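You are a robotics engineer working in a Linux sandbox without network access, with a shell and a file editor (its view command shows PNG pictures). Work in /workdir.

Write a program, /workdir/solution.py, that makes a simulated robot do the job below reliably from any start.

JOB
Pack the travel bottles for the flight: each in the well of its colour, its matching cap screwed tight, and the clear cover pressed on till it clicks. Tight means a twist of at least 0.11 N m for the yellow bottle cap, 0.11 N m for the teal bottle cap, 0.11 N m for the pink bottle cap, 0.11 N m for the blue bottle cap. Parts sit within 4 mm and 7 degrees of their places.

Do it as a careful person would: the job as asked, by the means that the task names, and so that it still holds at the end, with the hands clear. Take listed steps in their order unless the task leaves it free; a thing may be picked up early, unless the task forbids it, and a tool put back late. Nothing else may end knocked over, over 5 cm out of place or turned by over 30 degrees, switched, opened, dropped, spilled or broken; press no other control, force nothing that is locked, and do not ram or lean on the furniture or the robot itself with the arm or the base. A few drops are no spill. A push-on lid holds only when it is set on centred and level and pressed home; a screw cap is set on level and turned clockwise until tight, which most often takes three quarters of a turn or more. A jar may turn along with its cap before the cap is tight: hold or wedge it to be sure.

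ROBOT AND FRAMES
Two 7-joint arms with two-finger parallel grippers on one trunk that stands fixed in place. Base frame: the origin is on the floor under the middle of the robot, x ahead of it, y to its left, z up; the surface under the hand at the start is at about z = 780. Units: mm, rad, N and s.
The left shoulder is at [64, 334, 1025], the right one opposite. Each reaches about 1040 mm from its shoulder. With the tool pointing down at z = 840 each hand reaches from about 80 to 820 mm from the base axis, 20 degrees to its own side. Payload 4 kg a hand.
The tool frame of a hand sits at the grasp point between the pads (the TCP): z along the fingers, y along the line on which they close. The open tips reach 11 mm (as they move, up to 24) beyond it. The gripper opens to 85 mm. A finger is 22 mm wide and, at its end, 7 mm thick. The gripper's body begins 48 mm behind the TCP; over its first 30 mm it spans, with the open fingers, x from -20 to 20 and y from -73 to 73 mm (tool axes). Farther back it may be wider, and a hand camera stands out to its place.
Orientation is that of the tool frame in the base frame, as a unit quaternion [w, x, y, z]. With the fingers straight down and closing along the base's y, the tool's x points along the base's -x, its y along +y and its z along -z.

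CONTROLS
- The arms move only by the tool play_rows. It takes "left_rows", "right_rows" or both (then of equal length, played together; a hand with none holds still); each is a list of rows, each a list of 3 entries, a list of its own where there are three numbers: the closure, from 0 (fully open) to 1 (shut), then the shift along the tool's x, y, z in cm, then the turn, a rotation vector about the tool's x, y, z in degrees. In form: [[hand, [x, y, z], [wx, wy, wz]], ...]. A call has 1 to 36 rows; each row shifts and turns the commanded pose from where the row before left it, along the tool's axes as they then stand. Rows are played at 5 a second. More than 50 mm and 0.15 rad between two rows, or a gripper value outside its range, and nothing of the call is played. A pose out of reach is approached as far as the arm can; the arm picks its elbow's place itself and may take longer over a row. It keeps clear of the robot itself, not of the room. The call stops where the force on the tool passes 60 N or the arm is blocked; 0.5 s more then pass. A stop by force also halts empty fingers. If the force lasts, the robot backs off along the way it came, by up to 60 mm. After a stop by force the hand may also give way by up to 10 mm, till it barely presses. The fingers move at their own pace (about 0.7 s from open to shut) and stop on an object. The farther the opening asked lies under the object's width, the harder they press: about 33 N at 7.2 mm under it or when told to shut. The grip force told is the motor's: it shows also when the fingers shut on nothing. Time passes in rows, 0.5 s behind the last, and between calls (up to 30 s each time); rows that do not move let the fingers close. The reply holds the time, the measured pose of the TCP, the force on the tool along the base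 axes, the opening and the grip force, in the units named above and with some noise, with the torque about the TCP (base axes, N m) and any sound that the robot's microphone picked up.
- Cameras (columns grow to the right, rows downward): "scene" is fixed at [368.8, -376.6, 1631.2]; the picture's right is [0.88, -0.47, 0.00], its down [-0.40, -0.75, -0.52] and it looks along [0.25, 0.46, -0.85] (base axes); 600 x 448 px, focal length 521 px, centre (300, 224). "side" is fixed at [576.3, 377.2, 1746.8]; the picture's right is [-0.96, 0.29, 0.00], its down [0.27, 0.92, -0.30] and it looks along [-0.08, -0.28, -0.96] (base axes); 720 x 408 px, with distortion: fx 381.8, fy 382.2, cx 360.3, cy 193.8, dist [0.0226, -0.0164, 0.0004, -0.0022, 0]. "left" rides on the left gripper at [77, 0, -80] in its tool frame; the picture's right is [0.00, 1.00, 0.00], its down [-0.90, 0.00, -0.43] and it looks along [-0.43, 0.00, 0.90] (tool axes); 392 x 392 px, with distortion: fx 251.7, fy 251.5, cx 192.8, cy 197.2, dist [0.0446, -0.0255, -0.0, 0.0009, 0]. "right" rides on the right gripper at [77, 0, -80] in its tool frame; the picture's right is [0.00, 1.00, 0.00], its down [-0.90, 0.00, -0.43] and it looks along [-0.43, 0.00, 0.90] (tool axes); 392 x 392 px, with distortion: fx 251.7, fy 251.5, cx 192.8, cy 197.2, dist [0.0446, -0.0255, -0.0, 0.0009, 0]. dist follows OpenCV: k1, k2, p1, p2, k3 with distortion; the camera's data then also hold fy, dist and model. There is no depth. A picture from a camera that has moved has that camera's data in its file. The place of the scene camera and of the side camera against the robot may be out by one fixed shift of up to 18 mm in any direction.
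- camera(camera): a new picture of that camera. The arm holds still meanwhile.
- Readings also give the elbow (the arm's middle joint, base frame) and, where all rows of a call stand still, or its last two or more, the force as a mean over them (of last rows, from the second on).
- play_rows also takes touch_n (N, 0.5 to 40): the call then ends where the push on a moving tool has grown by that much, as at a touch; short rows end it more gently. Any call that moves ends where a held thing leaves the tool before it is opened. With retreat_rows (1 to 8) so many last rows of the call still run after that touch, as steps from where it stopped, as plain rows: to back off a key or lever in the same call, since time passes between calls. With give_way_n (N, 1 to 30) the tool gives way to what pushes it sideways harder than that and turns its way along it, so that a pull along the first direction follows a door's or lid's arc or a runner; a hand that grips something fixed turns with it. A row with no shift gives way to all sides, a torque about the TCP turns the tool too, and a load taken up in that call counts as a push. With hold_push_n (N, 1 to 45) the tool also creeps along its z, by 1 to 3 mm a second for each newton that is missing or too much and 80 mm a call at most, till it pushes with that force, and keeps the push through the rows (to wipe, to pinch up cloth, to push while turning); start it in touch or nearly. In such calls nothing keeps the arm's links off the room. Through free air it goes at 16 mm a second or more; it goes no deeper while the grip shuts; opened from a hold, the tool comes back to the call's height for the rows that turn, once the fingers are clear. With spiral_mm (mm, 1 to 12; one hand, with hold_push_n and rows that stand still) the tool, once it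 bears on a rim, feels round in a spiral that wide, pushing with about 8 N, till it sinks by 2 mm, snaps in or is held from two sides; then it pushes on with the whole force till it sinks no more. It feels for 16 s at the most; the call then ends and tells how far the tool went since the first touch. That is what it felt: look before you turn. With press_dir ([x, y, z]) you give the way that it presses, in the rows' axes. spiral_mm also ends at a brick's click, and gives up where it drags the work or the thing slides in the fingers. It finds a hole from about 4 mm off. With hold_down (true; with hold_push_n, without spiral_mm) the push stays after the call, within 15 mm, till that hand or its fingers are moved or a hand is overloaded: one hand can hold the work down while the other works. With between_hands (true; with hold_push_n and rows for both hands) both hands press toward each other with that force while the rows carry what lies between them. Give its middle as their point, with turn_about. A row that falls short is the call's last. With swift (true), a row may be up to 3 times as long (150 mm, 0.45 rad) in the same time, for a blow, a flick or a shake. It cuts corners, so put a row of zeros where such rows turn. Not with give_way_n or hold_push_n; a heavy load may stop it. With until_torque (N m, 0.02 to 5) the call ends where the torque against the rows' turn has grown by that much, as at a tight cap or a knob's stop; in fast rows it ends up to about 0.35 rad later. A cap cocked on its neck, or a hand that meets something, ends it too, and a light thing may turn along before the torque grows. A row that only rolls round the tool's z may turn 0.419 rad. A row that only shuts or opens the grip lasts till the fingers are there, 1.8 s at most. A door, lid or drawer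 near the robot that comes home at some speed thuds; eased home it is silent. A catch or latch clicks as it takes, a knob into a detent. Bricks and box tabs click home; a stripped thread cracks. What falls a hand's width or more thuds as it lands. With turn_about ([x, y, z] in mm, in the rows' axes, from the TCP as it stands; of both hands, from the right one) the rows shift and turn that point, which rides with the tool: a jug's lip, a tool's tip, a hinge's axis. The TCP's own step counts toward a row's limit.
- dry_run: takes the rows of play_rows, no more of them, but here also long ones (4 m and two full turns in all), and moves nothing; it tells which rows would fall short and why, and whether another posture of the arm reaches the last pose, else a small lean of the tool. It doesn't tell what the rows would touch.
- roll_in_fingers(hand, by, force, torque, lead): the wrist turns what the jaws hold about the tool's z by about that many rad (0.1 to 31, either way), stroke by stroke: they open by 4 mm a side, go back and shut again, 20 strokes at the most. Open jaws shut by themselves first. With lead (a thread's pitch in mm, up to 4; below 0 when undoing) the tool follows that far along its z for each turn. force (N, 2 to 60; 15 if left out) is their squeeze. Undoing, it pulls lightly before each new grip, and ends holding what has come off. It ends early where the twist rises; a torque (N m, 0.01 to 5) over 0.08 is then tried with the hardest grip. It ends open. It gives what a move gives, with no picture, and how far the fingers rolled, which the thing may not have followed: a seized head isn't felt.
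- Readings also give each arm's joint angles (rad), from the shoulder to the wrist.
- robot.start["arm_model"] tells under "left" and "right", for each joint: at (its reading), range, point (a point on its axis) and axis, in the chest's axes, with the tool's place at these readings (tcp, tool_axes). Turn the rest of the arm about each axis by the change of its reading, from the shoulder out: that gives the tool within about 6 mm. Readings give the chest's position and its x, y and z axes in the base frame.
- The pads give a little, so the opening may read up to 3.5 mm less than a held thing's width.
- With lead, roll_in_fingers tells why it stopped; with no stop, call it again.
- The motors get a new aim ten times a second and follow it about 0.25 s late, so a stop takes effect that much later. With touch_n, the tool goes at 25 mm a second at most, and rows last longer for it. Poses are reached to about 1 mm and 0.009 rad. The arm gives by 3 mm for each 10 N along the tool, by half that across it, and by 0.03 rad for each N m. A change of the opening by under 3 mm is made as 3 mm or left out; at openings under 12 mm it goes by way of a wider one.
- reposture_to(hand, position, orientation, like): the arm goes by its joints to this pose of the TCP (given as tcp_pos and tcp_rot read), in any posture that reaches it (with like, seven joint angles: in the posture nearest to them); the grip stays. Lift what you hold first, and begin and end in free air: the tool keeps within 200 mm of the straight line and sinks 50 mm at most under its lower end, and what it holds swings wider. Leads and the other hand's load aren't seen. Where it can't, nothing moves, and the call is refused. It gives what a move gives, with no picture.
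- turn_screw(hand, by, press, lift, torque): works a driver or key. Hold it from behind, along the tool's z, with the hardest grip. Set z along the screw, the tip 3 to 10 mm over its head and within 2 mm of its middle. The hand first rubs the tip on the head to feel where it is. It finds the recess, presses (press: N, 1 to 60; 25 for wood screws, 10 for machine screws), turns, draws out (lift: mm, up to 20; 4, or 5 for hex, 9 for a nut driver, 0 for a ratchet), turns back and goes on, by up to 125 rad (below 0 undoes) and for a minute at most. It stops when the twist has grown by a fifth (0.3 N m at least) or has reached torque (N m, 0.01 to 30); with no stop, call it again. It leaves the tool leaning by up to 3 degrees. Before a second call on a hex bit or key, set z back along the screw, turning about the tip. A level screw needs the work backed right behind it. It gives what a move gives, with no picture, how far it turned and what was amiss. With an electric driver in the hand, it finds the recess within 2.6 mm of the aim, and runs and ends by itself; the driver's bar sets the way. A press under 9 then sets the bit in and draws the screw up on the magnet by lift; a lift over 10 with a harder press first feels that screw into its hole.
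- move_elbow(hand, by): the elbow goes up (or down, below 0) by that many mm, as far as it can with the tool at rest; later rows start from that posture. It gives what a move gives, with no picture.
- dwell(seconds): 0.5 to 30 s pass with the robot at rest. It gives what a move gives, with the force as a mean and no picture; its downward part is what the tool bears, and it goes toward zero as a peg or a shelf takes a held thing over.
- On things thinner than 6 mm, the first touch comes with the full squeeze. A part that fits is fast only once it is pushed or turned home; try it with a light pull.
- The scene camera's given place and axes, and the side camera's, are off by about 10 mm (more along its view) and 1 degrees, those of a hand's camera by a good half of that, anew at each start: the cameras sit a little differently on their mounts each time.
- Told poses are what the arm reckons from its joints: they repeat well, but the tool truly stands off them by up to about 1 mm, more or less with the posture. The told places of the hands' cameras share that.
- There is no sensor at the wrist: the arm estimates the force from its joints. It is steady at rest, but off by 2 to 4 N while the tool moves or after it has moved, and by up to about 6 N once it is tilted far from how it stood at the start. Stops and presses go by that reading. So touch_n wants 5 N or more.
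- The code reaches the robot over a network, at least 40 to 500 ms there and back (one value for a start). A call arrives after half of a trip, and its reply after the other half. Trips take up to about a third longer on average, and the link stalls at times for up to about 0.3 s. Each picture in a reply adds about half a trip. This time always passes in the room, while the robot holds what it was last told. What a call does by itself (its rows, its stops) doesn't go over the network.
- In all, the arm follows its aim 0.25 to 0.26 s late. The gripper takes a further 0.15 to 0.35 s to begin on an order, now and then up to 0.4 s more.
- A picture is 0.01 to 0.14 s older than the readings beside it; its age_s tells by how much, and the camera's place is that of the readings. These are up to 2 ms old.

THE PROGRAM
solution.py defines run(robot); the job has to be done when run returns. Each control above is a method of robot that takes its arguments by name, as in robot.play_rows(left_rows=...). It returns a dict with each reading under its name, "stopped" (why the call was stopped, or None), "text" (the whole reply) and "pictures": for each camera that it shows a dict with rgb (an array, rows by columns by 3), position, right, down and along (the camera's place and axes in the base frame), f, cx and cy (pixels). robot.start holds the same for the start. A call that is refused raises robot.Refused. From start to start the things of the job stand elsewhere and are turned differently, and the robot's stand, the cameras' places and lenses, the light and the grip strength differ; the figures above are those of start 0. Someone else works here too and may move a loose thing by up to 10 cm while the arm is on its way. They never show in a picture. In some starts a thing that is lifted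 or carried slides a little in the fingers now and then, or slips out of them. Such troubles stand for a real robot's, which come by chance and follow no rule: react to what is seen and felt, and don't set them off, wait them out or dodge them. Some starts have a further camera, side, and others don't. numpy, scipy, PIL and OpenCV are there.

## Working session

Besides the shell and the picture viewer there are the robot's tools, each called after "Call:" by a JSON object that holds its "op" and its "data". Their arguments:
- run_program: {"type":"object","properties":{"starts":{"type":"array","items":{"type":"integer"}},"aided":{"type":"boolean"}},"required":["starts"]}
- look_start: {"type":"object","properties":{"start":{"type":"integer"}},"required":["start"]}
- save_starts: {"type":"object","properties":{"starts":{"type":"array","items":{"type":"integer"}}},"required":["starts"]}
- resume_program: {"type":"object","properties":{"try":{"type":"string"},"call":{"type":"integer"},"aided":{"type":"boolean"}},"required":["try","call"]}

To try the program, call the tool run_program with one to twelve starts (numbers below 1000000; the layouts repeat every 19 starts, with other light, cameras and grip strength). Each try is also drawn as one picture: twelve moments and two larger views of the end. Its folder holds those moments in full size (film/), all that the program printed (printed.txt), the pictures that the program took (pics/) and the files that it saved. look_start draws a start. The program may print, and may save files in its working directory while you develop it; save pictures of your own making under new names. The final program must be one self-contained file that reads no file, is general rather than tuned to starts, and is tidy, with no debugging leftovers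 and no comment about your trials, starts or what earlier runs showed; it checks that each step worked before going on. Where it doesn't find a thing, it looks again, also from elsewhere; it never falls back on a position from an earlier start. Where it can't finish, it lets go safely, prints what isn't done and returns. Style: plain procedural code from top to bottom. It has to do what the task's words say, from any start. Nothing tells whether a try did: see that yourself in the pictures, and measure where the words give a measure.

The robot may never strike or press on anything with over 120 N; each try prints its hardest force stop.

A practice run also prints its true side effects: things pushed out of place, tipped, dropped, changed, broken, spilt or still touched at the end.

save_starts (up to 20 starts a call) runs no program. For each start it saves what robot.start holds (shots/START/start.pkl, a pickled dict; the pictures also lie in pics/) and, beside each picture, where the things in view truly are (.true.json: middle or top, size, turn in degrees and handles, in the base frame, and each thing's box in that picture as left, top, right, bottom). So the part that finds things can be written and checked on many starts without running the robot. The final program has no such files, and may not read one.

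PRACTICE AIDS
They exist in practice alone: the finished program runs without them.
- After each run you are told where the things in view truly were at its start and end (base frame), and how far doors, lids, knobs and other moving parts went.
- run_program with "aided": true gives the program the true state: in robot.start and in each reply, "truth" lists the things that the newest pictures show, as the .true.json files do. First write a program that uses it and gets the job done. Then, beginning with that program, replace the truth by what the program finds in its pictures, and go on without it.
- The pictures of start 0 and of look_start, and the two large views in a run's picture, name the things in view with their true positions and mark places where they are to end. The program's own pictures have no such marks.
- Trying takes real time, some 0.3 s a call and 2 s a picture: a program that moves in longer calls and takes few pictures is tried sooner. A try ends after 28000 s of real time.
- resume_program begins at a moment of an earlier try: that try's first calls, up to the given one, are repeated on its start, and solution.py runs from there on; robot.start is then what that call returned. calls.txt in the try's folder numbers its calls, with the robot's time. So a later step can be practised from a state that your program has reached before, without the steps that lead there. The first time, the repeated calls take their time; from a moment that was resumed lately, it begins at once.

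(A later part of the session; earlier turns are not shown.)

View /workdir/dev/rec0.png

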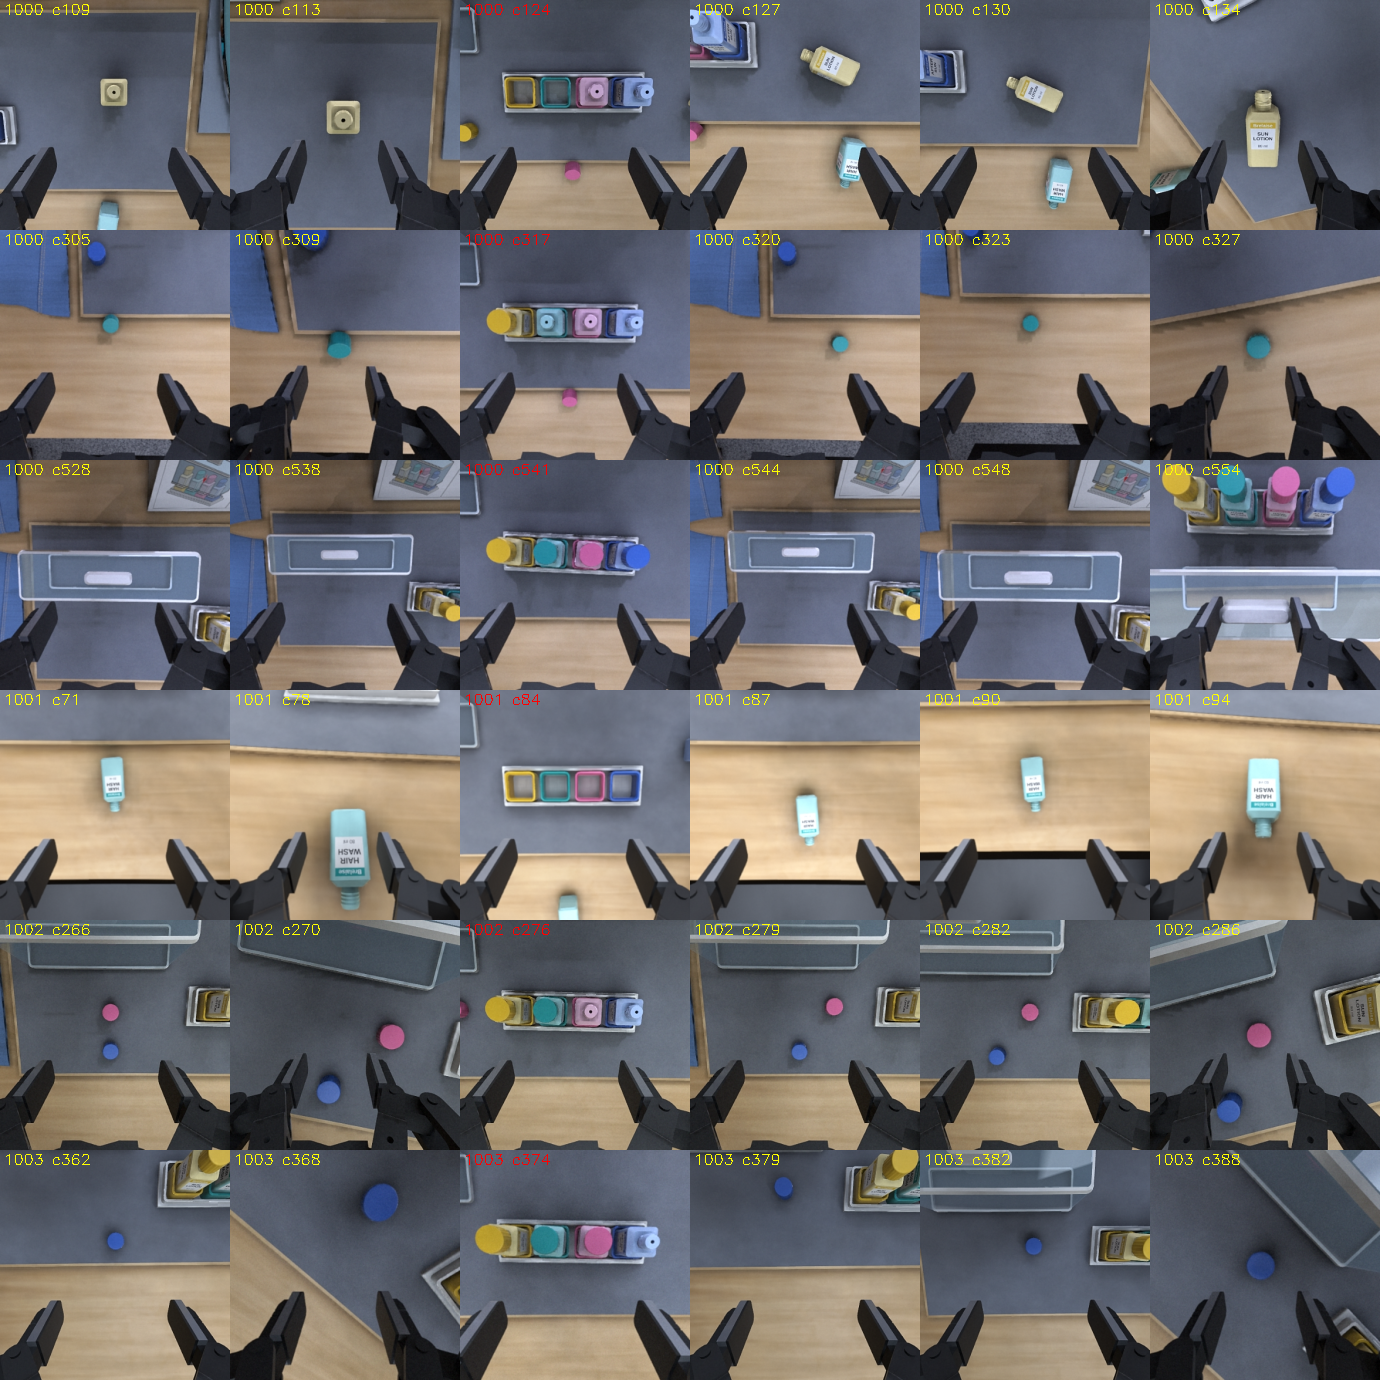

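View /workdir/dev/rec1.png

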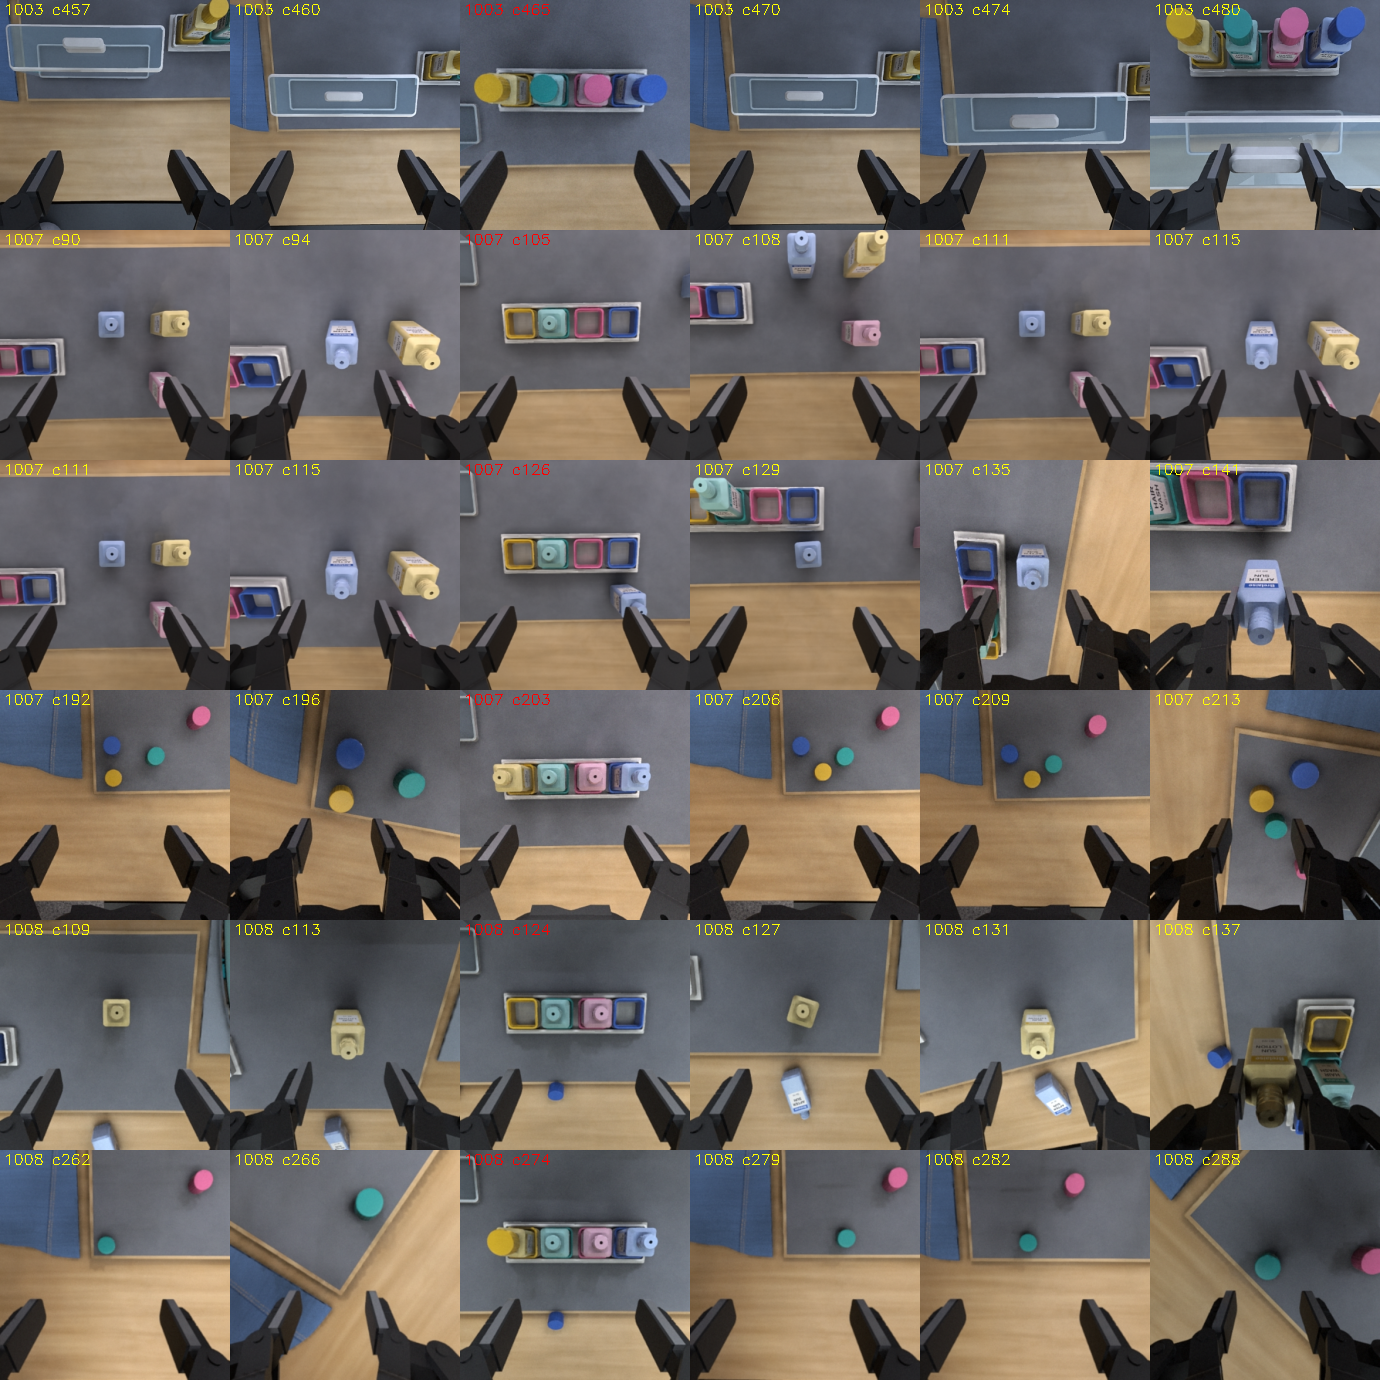

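View /workdir/dev/rec2.png

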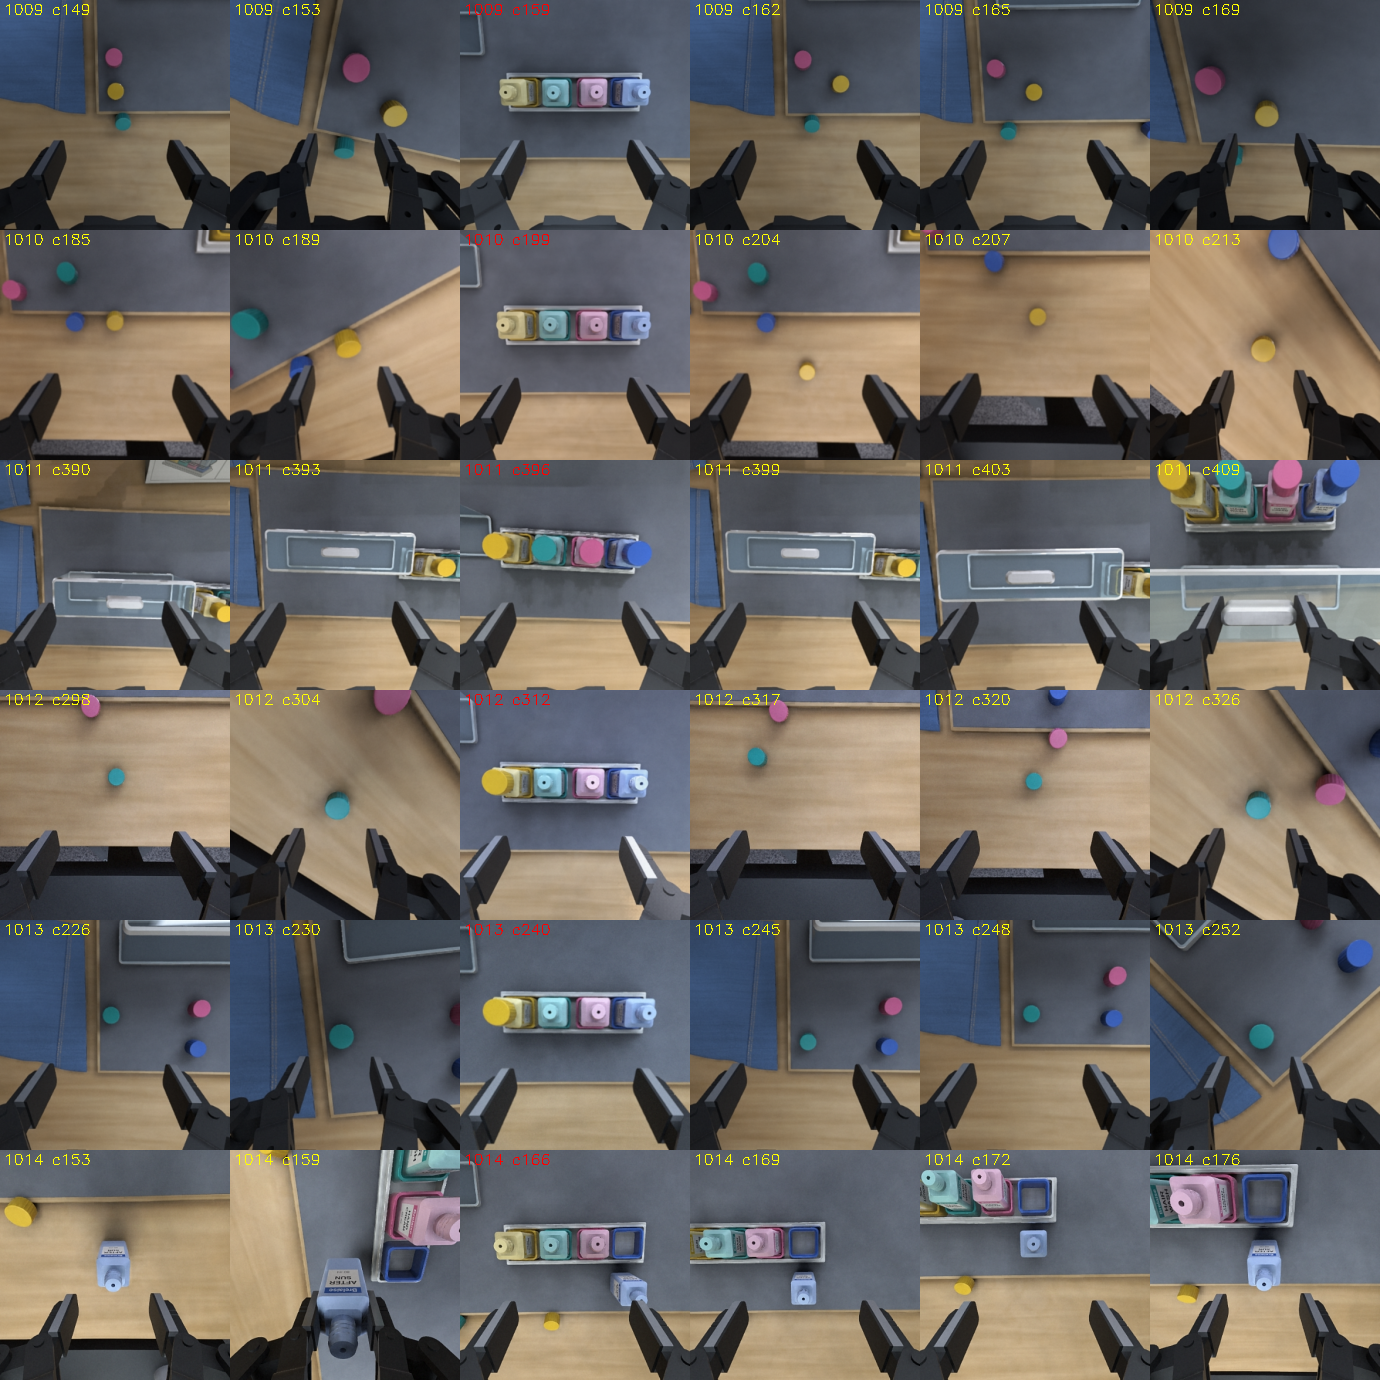

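View /workdir/dev/rec3.png

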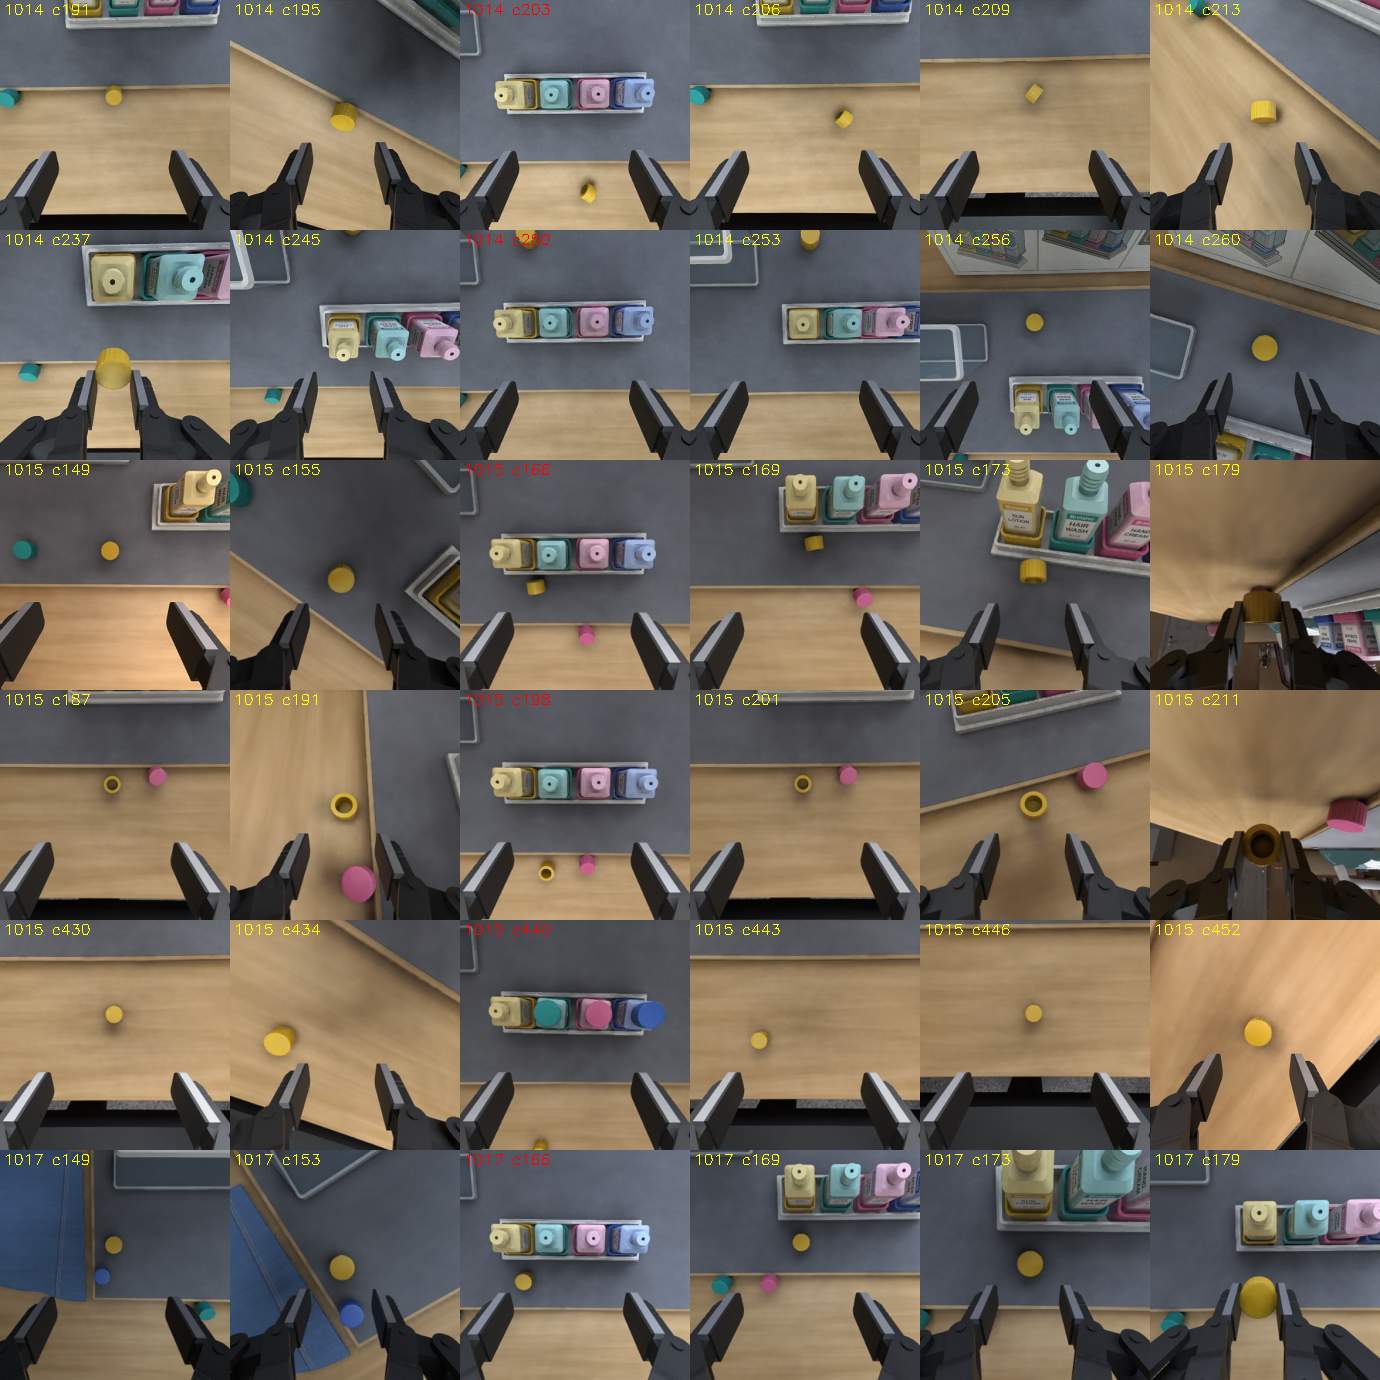

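View /workdir/dev/rec4.png

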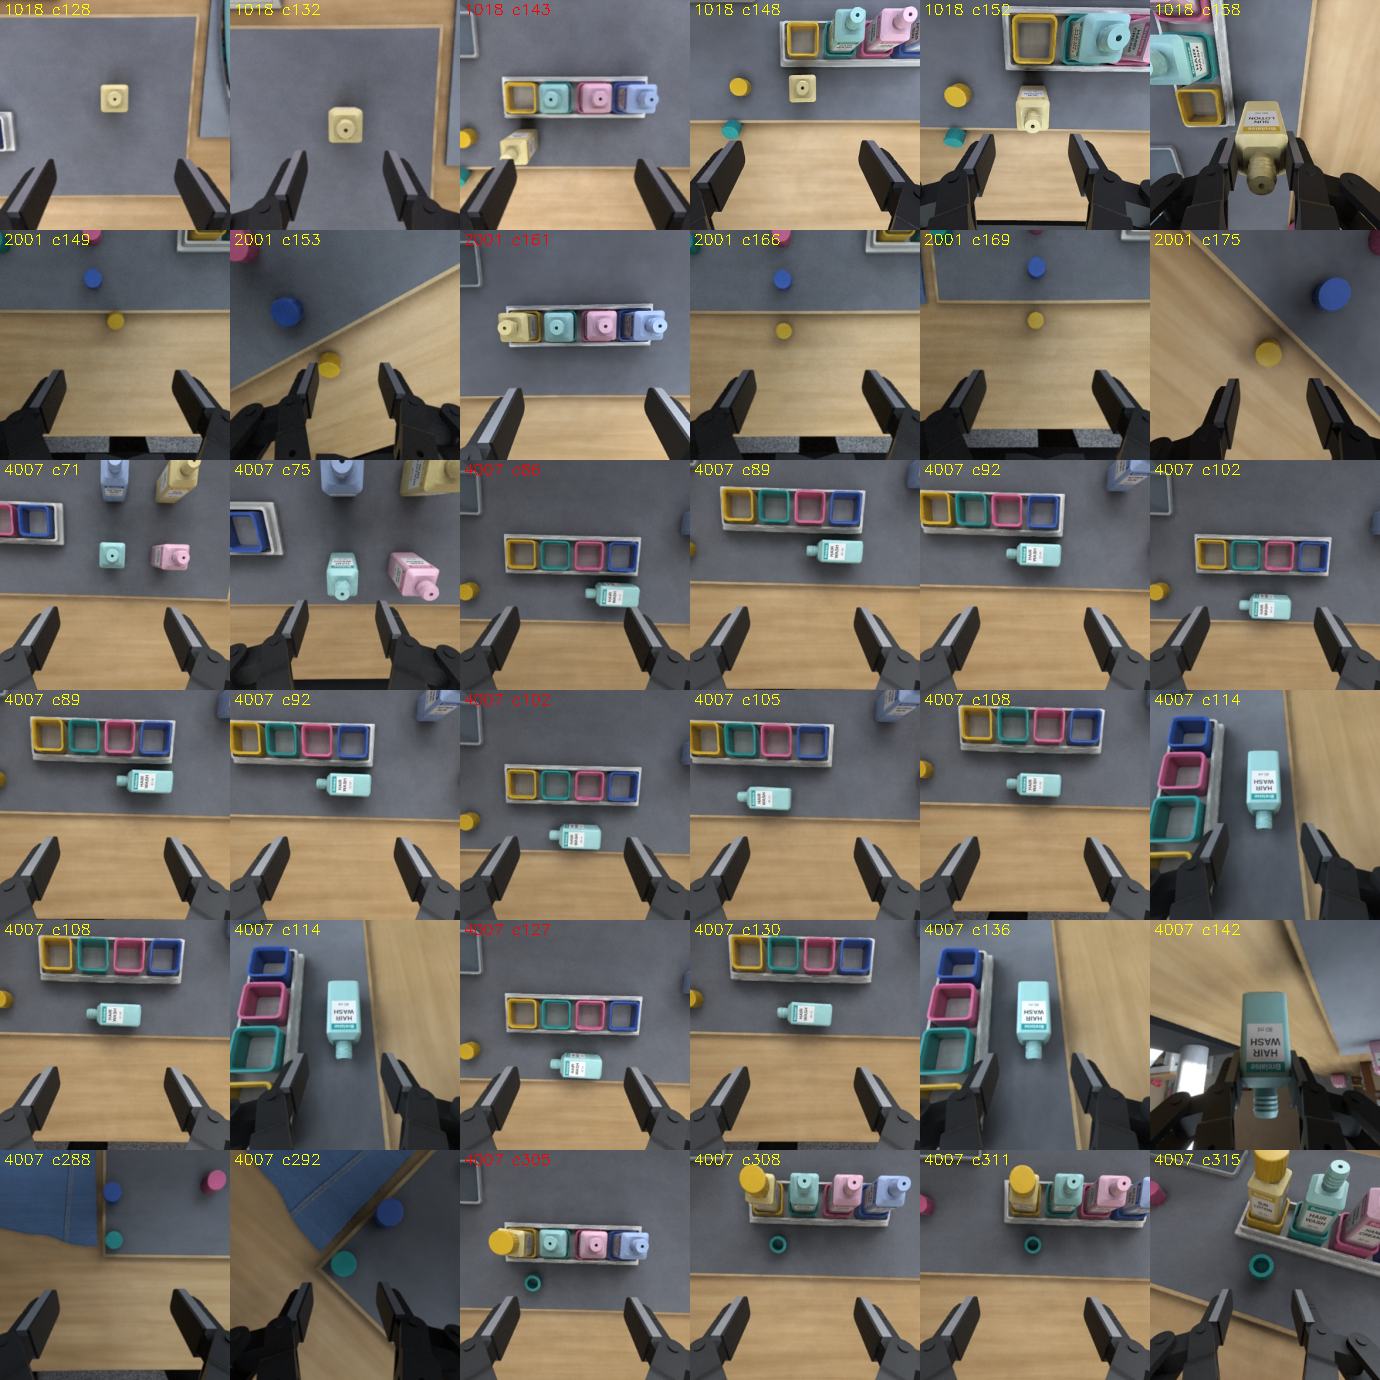

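View /workdir/dev/rec5.png

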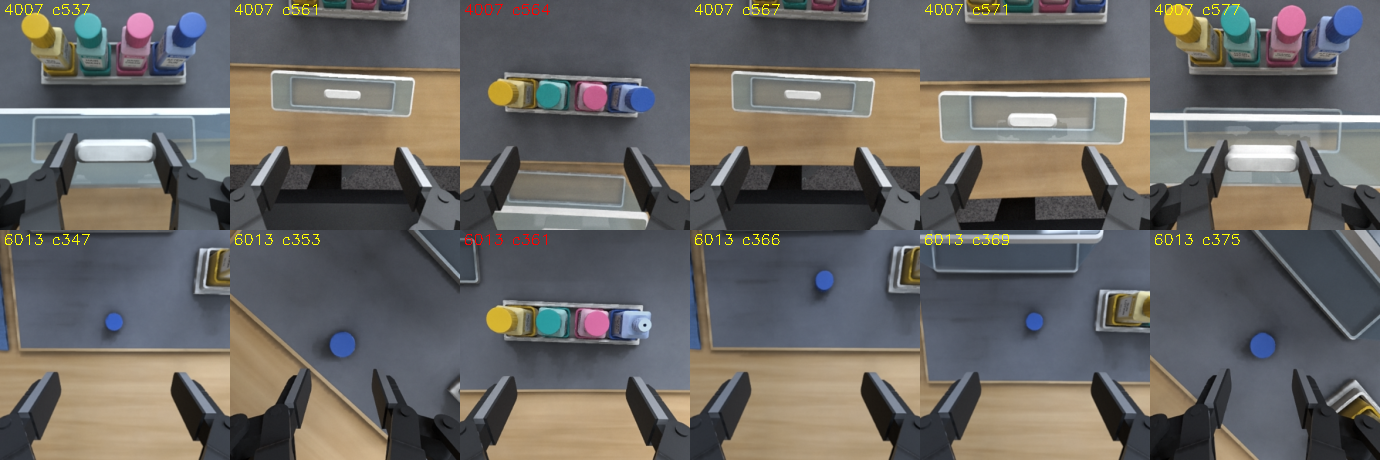

